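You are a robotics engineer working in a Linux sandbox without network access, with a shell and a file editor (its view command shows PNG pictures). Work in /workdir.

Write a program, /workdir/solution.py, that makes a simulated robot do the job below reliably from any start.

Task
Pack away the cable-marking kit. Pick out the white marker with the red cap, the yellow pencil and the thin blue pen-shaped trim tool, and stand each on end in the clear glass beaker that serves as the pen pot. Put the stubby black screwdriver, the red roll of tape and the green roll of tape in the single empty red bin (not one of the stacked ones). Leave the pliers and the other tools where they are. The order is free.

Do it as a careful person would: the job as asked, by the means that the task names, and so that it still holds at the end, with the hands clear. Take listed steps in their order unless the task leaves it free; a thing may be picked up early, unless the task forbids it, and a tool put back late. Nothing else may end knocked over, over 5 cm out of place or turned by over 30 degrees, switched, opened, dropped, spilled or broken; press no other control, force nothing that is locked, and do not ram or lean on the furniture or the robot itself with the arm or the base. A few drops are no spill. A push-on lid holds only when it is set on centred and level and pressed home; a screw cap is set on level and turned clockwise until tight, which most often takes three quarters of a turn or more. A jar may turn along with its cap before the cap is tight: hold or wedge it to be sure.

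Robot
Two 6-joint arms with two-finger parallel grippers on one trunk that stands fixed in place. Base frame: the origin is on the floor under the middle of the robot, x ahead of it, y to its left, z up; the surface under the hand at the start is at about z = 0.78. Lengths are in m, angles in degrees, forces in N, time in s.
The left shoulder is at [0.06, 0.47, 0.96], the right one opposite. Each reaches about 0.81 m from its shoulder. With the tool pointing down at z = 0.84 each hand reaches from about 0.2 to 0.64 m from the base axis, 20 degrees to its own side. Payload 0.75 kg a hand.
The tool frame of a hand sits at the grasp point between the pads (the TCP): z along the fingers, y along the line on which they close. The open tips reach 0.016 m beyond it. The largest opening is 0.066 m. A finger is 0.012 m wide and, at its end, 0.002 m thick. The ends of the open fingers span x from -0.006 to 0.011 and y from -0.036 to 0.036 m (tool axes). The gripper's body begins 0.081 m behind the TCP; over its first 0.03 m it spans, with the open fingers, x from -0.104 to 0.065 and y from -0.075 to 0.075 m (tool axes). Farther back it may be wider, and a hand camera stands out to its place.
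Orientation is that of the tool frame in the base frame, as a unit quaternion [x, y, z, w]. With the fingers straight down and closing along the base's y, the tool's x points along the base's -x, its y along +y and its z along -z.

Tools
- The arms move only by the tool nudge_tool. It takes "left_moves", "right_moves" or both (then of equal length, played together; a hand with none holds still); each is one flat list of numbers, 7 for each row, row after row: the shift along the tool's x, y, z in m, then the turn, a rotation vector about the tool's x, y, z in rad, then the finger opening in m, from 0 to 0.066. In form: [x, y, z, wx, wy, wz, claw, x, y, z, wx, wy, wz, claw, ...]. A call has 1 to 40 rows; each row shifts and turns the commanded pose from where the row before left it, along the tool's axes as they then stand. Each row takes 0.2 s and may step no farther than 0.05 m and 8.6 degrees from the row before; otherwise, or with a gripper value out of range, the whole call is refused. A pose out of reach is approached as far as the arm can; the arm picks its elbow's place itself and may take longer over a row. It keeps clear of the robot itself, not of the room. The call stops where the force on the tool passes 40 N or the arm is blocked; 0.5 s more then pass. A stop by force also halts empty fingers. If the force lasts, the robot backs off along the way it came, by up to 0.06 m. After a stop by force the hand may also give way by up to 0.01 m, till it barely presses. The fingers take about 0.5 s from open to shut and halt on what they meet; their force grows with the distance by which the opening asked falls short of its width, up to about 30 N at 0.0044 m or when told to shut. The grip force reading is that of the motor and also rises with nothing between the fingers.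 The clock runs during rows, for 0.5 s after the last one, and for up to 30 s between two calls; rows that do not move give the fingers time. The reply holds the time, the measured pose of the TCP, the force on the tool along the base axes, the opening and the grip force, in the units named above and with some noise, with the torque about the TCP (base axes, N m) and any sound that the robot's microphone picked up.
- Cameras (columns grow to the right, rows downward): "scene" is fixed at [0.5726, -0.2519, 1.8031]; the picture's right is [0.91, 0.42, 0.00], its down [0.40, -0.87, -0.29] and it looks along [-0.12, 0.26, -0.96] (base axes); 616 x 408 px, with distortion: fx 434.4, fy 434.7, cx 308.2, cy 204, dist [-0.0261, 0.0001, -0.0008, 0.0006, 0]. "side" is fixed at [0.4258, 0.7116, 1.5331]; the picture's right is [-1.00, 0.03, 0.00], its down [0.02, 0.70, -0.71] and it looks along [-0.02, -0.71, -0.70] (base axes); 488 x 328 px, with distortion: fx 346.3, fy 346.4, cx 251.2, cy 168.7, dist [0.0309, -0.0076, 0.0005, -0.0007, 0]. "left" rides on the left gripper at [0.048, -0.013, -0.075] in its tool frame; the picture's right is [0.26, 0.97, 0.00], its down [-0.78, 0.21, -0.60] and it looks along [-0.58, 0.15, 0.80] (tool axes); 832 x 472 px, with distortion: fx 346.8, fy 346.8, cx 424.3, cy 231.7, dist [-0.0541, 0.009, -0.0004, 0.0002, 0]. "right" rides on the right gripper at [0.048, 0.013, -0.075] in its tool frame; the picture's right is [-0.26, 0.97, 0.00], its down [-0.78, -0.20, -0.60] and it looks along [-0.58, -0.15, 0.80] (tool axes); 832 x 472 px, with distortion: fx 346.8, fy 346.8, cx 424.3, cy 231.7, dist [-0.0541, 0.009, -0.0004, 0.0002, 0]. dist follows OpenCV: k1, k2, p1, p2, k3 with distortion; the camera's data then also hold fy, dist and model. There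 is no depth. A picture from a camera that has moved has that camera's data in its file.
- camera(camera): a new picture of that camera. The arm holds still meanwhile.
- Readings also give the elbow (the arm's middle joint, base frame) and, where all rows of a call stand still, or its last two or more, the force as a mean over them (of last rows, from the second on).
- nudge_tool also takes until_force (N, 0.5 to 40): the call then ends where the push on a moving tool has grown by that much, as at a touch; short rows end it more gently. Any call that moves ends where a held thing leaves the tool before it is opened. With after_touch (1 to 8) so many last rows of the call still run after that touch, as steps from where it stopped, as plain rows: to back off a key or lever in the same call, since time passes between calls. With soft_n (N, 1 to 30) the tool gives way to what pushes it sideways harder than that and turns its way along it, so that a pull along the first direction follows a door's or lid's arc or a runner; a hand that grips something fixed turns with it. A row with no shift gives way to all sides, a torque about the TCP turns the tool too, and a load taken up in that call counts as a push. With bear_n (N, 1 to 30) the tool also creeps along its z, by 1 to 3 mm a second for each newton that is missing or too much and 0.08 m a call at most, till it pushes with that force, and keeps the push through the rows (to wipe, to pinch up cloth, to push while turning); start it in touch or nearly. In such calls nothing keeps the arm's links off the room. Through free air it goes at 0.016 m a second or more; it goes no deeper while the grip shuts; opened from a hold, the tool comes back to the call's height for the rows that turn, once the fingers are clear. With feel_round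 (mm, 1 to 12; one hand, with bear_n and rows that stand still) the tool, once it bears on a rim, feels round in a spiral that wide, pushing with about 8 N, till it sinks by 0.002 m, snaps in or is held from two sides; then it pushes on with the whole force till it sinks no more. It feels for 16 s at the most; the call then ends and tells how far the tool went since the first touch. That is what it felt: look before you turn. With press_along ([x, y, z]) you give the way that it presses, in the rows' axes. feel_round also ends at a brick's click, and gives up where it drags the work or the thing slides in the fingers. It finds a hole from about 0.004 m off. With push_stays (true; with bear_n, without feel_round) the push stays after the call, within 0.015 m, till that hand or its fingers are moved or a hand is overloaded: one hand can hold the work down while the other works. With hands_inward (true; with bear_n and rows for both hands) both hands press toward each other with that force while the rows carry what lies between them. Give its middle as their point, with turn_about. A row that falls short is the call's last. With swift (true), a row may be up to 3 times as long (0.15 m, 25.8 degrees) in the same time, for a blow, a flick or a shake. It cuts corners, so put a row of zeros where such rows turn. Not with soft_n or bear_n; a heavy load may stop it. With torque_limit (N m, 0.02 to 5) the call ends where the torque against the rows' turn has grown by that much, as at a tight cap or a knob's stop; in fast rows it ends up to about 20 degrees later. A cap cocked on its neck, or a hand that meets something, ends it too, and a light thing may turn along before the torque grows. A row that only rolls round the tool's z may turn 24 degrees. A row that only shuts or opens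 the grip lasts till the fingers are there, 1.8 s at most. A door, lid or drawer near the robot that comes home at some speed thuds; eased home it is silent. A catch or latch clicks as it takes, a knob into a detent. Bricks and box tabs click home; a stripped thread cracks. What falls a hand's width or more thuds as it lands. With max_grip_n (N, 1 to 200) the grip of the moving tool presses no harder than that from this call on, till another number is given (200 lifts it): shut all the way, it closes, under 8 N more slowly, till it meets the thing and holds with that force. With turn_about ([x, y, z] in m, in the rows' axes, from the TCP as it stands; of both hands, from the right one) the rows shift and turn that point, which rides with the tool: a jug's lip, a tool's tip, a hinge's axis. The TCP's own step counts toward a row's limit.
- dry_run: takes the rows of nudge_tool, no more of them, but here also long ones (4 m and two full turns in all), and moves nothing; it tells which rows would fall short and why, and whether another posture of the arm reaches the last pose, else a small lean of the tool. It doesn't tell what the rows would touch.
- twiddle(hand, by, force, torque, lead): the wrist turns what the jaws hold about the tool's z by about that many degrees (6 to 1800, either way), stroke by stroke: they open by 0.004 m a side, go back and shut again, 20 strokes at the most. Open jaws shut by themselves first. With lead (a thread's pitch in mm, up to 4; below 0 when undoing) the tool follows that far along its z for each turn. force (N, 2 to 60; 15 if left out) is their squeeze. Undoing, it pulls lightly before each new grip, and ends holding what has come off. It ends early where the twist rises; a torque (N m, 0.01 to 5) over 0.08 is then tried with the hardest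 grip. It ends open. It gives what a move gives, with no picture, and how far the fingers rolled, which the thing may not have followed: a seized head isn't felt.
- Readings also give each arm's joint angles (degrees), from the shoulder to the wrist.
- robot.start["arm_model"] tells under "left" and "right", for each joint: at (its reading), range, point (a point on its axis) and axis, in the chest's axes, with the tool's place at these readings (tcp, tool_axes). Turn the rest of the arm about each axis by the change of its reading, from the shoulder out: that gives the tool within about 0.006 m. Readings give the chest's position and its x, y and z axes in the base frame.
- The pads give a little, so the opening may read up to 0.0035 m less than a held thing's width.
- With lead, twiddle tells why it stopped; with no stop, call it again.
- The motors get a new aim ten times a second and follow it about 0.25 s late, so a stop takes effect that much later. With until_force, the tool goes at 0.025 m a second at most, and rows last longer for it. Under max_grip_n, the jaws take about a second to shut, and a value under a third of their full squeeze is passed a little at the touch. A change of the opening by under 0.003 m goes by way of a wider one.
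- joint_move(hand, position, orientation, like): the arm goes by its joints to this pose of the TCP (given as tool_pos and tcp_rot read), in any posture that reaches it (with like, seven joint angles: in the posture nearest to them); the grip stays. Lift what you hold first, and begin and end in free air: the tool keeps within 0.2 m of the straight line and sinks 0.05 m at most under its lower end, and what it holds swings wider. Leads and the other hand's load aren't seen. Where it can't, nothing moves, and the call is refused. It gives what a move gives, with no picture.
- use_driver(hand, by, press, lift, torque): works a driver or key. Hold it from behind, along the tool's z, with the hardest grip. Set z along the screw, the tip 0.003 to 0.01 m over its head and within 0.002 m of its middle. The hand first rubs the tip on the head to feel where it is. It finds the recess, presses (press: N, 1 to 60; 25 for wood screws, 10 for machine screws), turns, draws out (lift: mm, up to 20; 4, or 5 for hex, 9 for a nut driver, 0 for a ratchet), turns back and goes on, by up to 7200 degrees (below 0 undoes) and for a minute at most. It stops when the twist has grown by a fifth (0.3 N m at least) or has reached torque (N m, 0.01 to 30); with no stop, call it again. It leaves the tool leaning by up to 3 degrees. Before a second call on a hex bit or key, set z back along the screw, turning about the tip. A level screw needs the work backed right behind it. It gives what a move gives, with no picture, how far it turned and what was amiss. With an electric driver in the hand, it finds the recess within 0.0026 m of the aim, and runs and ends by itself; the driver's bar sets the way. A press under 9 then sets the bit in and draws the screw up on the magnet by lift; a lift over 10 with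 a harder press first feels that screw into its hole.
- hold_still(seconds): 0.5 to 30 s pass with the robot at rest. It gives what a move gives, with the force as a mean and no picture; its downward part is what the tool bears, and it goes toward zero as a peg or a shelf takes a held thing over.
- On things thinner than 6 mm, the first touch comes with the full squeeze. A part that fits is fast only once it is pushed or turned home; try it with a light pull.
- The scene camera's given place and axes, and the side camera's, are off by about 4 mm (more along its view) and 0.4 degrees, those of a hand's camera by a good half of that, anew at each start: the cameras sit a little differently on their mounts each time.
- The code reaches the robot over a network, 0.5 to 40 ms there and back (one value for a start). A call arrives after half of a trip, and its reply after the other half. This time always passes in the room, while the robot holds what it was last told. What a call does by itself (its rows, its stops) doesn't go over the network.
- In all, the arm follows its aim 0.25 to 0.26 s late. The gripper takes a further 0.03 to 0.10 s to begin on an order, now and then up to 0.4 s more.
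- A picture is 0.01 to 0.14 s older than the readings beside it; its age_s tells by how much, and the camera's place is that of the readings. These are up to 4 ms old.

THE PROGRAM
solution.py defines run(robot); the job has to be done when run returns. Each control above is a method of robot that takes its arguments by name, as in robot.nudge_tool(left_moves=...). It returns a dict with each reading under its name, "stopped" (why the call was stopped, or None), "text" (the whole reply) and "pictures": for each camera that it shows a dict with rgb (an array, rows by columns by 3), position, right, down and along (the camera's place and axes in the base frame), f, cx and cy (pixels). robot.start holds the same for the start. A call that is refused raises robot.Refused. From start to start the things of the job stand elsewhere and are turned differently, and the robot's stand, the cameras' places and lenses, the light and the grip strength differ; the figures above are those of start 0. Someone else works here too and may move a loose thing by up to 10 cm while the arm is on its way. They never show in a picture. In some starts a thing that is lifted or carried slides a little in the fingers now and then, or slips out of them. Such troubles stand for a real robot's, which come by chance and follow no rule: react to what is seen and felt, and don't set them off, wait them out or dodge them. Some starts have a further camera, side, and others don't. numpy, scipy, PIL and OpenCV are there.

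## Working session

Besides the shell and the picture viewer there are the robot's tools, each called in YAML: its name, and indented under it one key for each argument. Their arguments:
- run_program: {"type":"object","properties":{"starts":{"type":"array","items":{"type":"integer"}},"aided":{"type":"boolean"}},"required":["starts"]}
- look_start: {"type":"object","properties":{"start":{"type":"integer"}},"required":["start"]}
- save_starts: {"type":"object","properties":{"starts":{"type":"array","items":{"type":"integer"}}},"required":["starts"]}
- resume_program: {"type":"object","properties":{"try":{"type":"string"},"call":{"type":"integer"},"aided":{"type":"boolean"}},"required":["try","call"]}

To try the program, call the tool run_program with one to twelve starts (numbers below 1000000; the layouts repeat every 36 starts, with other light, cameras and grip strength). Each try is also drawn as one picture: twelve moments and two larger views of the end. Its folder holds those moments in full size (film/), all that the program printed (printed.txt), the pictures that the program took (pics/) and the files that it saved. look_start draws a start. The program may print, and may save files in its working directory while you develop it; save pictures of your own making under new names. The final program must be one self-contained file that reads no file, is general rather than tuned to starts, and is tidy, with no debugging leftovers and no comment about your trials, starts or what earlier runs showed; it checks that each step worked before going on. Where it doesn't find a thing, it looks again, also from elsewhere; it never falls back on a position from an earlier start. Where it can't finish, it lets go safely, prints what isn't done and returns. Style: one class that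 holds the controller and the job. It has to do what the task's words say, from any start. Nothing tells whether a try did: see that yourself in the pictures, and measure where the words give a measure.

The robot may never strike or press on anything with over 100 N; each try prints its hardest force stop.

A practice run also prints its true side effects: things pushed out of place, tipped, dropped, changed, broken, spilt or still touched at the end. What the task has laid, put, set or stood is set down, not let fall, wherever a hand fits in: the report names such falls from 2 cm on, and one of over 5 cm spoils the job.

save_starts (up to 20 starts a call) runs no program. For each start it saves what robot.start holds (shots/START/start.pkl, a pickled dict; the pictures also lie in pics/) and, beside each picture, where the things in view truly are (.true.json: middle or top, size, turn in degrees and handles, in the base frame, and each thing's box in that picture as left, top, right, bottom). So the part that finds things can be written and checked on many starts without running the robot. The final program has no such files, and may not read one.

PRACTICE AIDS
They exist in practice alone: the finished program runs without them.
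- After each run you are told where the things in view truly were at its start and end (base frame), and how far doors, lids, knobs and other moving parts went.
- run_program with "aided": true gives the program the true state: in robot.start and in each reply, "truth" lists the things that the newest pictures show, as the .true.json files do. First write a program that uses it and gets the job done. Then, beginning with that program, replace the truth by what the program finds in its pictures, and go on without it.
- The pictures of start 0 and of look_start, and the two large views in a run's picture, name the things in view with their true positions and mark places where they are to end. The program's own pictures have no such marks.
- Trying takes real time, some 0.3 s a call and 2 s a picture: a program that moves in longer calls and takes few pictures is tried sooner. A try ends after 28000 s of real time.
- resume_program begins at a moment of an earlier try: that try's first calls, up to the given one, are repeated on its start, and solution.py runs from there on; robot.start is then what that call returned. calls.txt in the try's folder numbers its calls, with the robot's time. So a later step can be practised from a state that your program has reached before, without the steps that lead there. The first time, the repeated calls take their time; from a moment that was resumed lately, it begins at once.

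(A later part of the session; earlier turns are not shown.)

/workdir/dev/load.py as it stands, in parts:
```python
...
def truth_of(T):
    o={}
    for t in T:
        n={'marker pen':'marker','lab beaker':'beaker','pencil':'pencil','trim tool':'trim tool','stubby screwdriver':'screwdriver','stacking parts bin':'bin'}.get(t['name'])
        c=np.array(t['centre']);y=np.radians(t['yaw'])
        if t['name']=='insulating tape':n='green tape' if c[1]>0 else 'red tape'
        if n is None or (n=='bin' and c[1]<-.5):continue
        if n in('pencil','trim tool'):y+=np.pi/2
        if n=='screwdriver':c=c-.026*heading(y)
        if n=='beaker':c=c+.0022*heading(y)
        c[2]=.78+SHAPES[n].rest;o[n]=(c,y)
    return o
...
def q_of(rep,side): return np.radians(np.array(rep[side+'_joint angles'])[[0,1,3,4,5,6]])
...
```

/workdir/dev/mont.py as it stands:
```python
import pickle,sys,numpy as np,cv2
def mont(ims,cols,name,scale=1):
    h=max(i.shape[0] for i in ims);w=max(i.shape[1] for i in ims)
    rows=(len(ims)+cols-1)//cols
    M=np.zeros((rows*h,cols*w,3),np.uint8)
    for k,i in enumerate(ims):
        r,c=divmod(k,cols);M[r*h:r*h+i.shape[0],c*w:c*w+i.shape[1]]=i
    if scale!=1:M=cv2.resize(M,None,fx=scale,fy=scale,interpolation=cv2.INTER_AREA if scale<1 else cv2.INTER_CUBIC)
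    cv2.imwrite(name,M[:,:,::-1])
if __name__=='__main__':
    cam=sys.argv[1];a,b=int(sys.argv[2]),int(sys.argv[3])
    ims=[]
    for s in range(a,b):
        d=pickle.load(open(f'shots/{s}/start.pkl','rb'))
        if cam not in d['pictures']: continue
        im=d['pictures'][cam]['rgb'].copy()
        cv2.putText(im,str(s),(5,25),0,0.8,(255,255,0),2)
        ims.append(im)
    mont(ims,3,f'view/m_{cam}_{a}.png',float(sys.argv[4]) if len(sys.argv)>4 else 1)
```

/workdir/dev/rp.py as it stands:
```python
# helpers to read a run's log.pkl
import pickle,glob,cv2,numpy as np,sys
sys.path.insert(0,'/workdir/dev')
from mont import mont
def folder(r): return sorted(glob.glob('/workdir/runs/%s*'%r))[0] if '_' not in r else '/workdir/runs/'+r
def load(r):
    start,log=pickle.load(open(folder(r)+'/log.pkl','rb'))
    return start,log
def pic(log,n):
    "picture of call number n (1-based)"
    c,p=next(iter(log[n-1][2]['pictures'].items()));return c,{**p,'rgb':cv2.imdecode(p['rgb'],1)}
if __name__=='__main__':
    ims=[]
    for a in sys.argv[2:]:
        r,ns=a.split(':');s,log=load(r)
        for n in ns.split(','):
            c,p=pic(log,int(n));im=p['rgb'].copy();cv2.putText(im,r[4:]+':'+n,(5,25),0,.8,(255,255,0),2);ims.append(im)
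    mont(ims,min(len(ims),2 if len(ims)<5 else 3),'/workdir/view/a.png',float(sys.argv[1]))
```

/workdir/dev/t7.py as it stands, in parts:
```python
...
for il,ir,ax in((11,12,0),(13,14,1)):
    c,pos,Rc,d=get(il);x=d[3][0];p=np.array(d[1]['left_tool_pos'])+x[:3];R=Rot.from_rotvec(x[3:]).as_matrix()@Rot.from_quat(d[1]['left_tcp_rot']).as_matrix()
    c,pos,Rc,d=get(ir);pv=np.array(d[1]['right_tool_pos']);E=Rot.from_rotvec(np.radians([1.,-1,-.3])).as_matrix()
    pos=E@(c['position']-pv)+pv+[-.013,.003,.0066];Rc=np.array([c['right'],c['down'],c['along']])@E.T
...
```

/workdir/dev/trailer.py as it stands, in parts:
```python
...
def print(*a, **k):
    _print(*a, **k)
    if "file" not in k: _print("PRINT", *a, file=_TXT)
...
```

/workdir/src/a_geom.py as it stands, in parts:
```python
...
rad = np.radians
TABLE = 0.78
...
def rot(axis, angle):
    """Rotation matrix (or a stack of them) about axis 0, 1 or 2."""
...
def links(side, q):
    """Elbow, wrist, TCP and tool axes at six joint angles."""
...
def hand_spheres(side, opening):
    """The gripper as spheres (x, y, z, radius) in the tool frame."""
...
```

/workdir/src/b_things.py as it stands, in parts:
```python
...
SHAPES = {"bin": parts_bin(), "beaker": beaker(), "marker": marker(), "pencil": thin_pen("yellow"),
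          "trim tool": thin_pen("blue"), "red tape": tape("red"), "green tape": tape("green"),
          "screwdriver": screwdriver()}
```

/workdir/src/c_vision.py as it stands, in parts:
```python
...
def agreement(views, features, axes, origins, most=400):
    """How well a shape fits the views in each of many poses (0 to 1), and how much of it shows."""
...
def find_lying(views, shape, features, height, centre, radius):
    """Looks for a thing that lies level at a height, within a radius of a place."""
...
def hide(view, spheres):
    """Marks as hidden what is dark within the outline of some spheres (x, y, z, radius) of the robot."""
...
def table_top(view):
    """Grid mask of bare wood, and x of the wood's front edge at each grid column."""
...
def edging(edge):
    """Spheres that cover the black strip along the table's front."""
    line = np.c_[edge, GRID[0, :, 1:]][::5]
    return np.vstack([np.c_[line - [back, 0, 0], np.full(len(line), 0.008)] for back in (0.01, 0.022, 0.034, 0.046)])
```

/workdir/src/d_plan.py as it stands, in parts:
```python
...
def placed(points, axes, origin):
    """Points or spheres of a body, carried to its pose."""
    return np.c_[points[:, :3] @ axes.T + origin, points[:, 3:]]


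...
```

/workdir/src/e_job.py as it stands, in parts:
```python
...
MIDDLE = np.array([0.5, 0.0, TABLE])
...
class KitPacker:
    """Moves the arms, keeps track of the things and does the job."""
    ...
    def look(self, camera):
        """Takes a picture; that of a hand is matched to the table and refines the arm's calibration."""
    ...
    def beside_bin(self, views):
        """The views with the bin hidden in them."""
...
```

View /workdir/view/a.png

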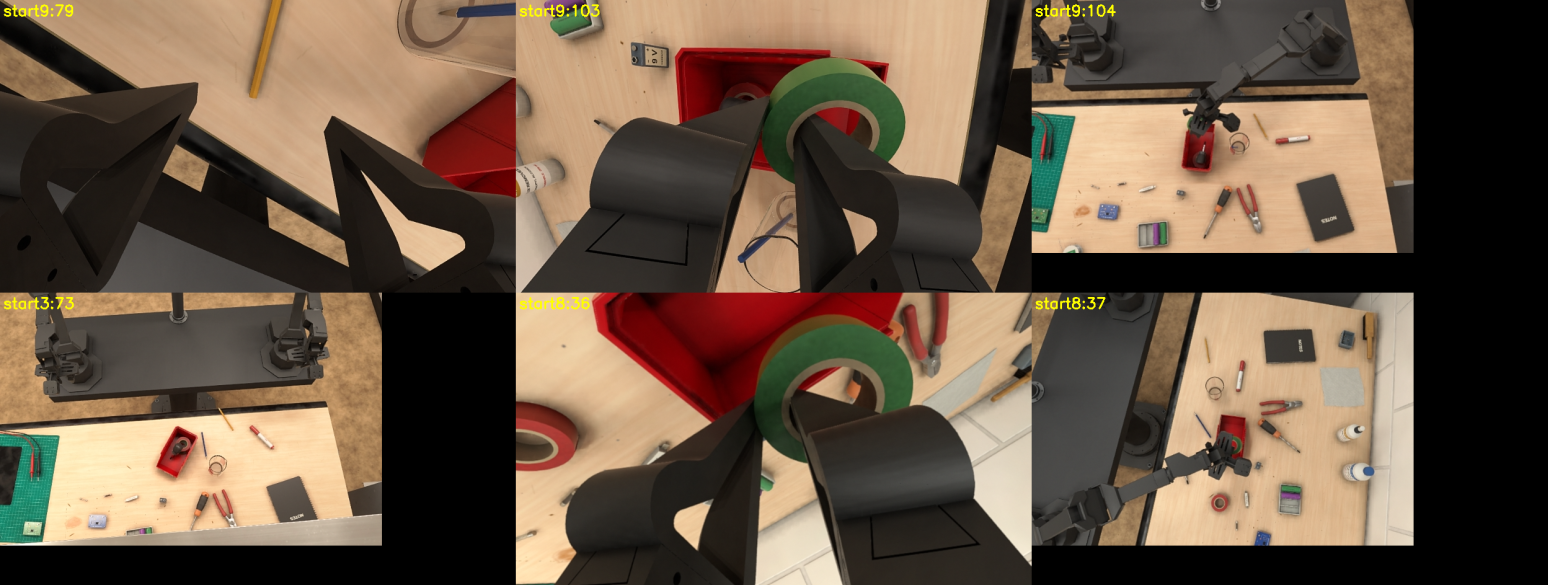

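```bash
cd /workdir/dev && cat > sc1.py <<'EOF'
# scene detection over logged runs: true scores and false scores
from load import *
import rp
NM={'marker':'marker pen','beaker':'lab beaker','pencil':'pencil','trim tool':'trim tool','screwdriver':'stubby screwdriver','bin':'stacking parts bin','red tape':'insulating tape','green tape':'insulating tape'}
class R: pass
def scenes(r):
    s,log=rp.load(r);R.start=s;K=KitPacker(R);last=s
    for n,(name,kw,rep) in enumerate(log,1):
        if isinstance(rep,str):continue
        if name!='camera':last=rep;K.reading=rep;continue
        if kw['camera']=='scene' and last['left_tool_pos'][1]>.4 and last['right_tool_pos'][1]<-.4:
            p=rp.pic(log,n)[1];R.camera=lambda camera:{'pictures':{'scene':p}}
            v=K.look('scene')
            if K.edge is None:K.bare,K.edge=table_top(v);hide(v,edging(K.edge))
            yield n,K,v,rep.get('truth'),p
def parts(v,shape,fit,feats=None):
    return [round(float(((agreement([v],[f],fit.axes[None],fit.origin[None])[0][0])**(2/f.weight)-.04)/.96),2) for f in feats or shape.features]
if __name__=='__main__':
  for r in sys.argv[1:]:
    out={n:[] for n in SHAPES};S=list(scenes(r))
    for i,(n,K,v,T,p) in enumerate(S):
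        if i not in (0,3,len(S)-1):continue
        for t in K.things.values():
            sh=t.shape;fit=find_lying([v] if t.name=='bin' else K.beside_bin([v]),sh,sh.features,TABLE+sh.rest,MIDDLE,.55)
            if t.name=='bin':t.place,t.axes,t.origin='table',fit.axes,fit.origin
            o=fit.origin+(.026*fit.axes[:,0] if t.name=='screwdriver' else 0)
            d=min([np.linalg.norm((np.array(u['centre'])-o)[:2]) for u in T if u['name']==NM[t.name]]+[9])
            out[t.name].append(('%.2f' if d<.015 else '(%.2f)')%fit.score)
            if d<.015 and fit.score<.75 and i==0:print('   low',t.name,parts(v,sh,fit))
    print(r[4:],*['%s %s'%(k[:3],' '.join(x)) for k,x in out.items()],sep=' | ',flush=True)
EOF
export OMP_NUM_THREADS=1 OPENBLAS_NUM_THREADS=1; (python3 sc1.py 008_start0 008_start1 009_start{2,3,4} > /tmp/a &  python3 sc1.py 009_start{5,6,7,8,9} > /tmp/b; wait; cat /tmp/a /tmp/b); grep -l "at its end" -r /dev/null; python3 - <<'EOF'
from rp import *
for f in glob.glob('/workdir/runs/009*'):
    s,log=load(f.split('/')[-1])
    for n,(name,kw,r) in enumerate(log,1):
        if isinstance(r,dict) and 'out of reach' in r['text']:print(f[-7:],n,r['left_joint angles'],[l for l in r['text'].split('\n') if 'reach' in l])
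EOF
```

```text
start0 | bin 0.90 0.90 0.90 | bea 0.81 0.81 0.75 | mar 0.93 0.93 0.93 | pen 0.92 0.92 (0.31) | tri 0.91 0.91 (0.47) | red 0.89 (0.63) (0.63) | gre 0.86 (0.50) (0.50) | scr 0.94 0.93 (0.66)
start1 | bin 0.92 0.92 0.92 | bea 0.78 0.78 0.73 | mar 0.82 0.82 0.82 | pen 0.82 0.81 (0.52) | tri 0.86 0.84 (0.57) | red 0.93 (0.66) (0.66) | gre 0.85 0.68 (0.58) | scr 0.97 0.96 (0.65)
start2 | bin 0.91 0.89 0.89 | bea 0.84 0.85 0.79 | mar 0.88 0.88 0.88 | pen 0.92 0.92 (0.52) | tri 0.94 0.94 (0.50) | red 0.93 (0.61) (0.61) | gre 0.87 (0.62) (0.62) | scr 0.96 0.96 (0.78)
   low trim tool [0.58, 1.0, 1.0, 0.27, 0.99, 0.39, 0.93]
start3 | bin 0.91 0.91 0.90 | bea 0.81 0.81 0.79 | mar 0.85 0.85 0.85 | pen 0.94 0.94 (0.43) | tri 0.67 0.66 0.61 | red 0.81 (0.64) (0.64) | gre 0.76 (0.49) (0.49) | scr 0.91 0.91 (0.65)
start4 | bin 0.84 0.82 0.82 | bea 0.85 0.85 0.79 | mar 0.90 0.89 0.89 | pen 0.93 0.93 0.66 | tri 0.81 0.82 (0.49) | red 0.90 (0.65) (0.65) | gre 0.97 (0.65) (0.66) | scr 0.93 0.93 (0.80)
start5 | bin 0.92 0.92 0.92 | bea 0.86 0.86 0.77 | mar 0.94 0.94 (0.70) | pen (0.93) (0.93) (0.39) | tri 0.96 0.96 (0.53) | red 0.92 0.92 (0.68) | gre 0.91 0.79 (0.69) | scr 0.91 0.90 (0.70)
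start6 | bin 0.94 0.94 0.94 | bea 0.87 0.87 0.81 | mar 0.95 0.95 0.95 | pen 0.95 0.95 (0.56) | tri 0.97 0.96 (0.64) | red 0.96 (0.63) (0.62) | gre 0.96 0.98 0.85 | scr 0.96 0.96 (0.77)
start7 | bin 0.96 0.96 0.93 | bea 0.85 0.85 0.80 | mar 0.89 0.89 (0.47) | pen 0.86 0.86 (0.46) | tri 0.94 0.94 (0.61) | red 0.92 (0.65) (0.58) | gre 0.87 0.87 (0.69) | scr 0.97 0.97 (0.65)
start8 | bin 0.93 0.92 0.91 | bea 0.84 0.84 0.67 | mar 0.91 0.91 (0.45) | pen 0.89 0.89 (0.64) | tri 0.94 0.94 (0.60) | red 0.96 0.96 (0.61) | gre 0.88 0.83 0.80 | scr 0.97 0.97 (0.74)
start9 | bin 0.88 0.88 0.88 | bea 0.84 0.84 0.71 | mar 0.91 0.91 (0.56) | pen 0.90 0.90 (0.51) | tri 0.96 0.95 (0.50) | red 0.93 (0.62) (0.61) | gre 0.91 0.89 0.75 | scr 0.95 0.95 (0.62)
_start9 108 [48.7, 57.3, 0.0, 39.8, 0.8, 48.8, 130.7] ['left hand out of reach, approached as far as the arm can: row 1 (row 1: the arm is stretched; short by 0.0 m and 5.0 degrees)']
_start9 120 [47.8, 0.0, 0.0, 127.8, 5.6, -20.9, -22.0] ['left hand out of reach, approached as far as the arm can: row 26 (row 26: joint 4 at its end (1 is at the shoulder); short by 0.006 m and 2.0 degrees)']
```

```bash
cd /workdir/dev && tail -3 ../runs/009_start8/log.txt; python3 moves.py 009_start8 | sed 's/ | /\n/g' | sed -n '8,26p'; python3 - <<'EOF'
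from load import *
import rp,re
s,log=rp.load('009_start8')
l=open('/workdir/runs/009_start8/log.txt').read().split('\n')[-3];v=[np.array(x.split(),float) for x in re.findall(r'\[(.*?)\]',l)]
B=placed(SHAPES['bin'].points,rot(2,rad(3)),np.array([.586,-.0415,.78]));tree=cKDTree(B)
for n in (38,39,40):
    q=q_of(log[n-1][2],'right')+rad(v[0]);tcp,ax=links('right',q)[2:];tcp=tcp+v[1][:3]/1e3
    m=hand_spheres('right',.014);h=placed(m,ax,tcp);d,i=tree.query(h[:,:3]);d-=h[:,3];k=d.argmin()
    print(n,np.round(tcp*1e3),np.round(ax,2).tolist(),np.round(np.degrees(q)),'gap %.1f'%(d[k]*1e3),m[k],np.round(SHAPES['bin'].points[i[k]]*1e3))
EOF
```

```text
left [-0.2  0.2 -0.2  2.4 -2.5 -2.1] [-12.2   7.    1.9   2.7   0.4  -0.3] [ 0.  0. -0.]
right [-0.3  0.1  0.  -0.6 -1.3  0.5] [-14.3   1.2   5.2   1.3   1.5  -0.6] [ 0. -0. -0.]
END t=355 cpu=86
33 nudge tapeG [441 -74 793] d [0 0 4] yaw 154.0 tilt 7
34 nudge tapeG [442 -75 870] d [ 1 -1 77] yaw 154.0 tilt 7
35 nudge tapeG [602 -73 907] d [160   2  37] yaw 142.0 tilt 26
38 nudge tapeG [579  -6 899] d [-23  67  -8] yaw 143.0 tilt 25
39 nudge tapeG [584   1 842] d [  5   7 -57] yaw 143.0 tilt 26
40 nudge bin [583 -44 821] d [-7 -1  1] yaw 1.0 tilt 1
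40 nudge tapeG [587  -1 823] d [  3  -2 -19] yaw 144.0 tilt 27
41 nudge tapeG [592  -2 796] d [  5  -1 -27] yaw 150.0 tilt 4
44 nudge tapeG [591  -6 792] d [-1 -4 -4] yaw 150.0 tilt 0
51 nudge tapeR [ 591 -283  792] d [-1 -3  3] yaw 130.0 tilt 6
52 nudge tapeR [ 591 -285  869] d [ 0 -2 77] yaw 130.0 tilt 5
53 nudge tapeR [578 -91 957] d [-13 194  88] yaw 120.0 tilt 12
58 nudge tapeR [574  -5 949] d [-4 86 -8] yaw 121.0 tilt 26
61 nudge tapeR [591 -71 947] d [ 17 -66  -2] yaw 113.0 tilt 25
62 nudge tapeR [594 -70 881] d [  3   1 -66] yaw 113.0 tilt 25
63 nudge tapeR [592 -71 861] d [ -2  -1 -20] yaw 112.0 tilt 25
64 nudge tapeR [596 -67 792] d [  4   4 -69] yaw 110.0 tilt 0
73 nudge stubby [ 441 -194  873] d [ 0 -1 77] yaw -61.0 tilt 0
74 nudge stubby [599 -69 975] d [158 125 102] yaw 59.0 tilt 37
38 [570. -34. 901.] [[-0.93, 0.11, 0.34], [0.22, 0.93, 0.3], [-0.28, 0.35, -0.89]] [39. 61. 24.  1. 68. 49.] gap 34.4 [ 0.00681495 -0.0088125   0.014       0.0018125 ] [-46.   7.  79.]
39 [575. -28. 844.] [[-0.93, 0.11, 0.35], [0.22, 0.92, 0.31], [-0.29, 0.36, -0.89]] [40. 65. 29.  1. 59. 49.] gap -1.6 [ 0.01502 -0.02078 -0.044    0.01378] [-46. -14.  79.]
40 [578. -30. 826.] [[-0.93, 0.09, 0.36], [0.21, 0.92, 0.32], [-0.3, 0.37, -0.88]] [39. 65. 32.  1. 54. 48.] gap -12.5 [ 0.016 -0.021 -0.054  0.014] [-46. -20.  79.]
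```

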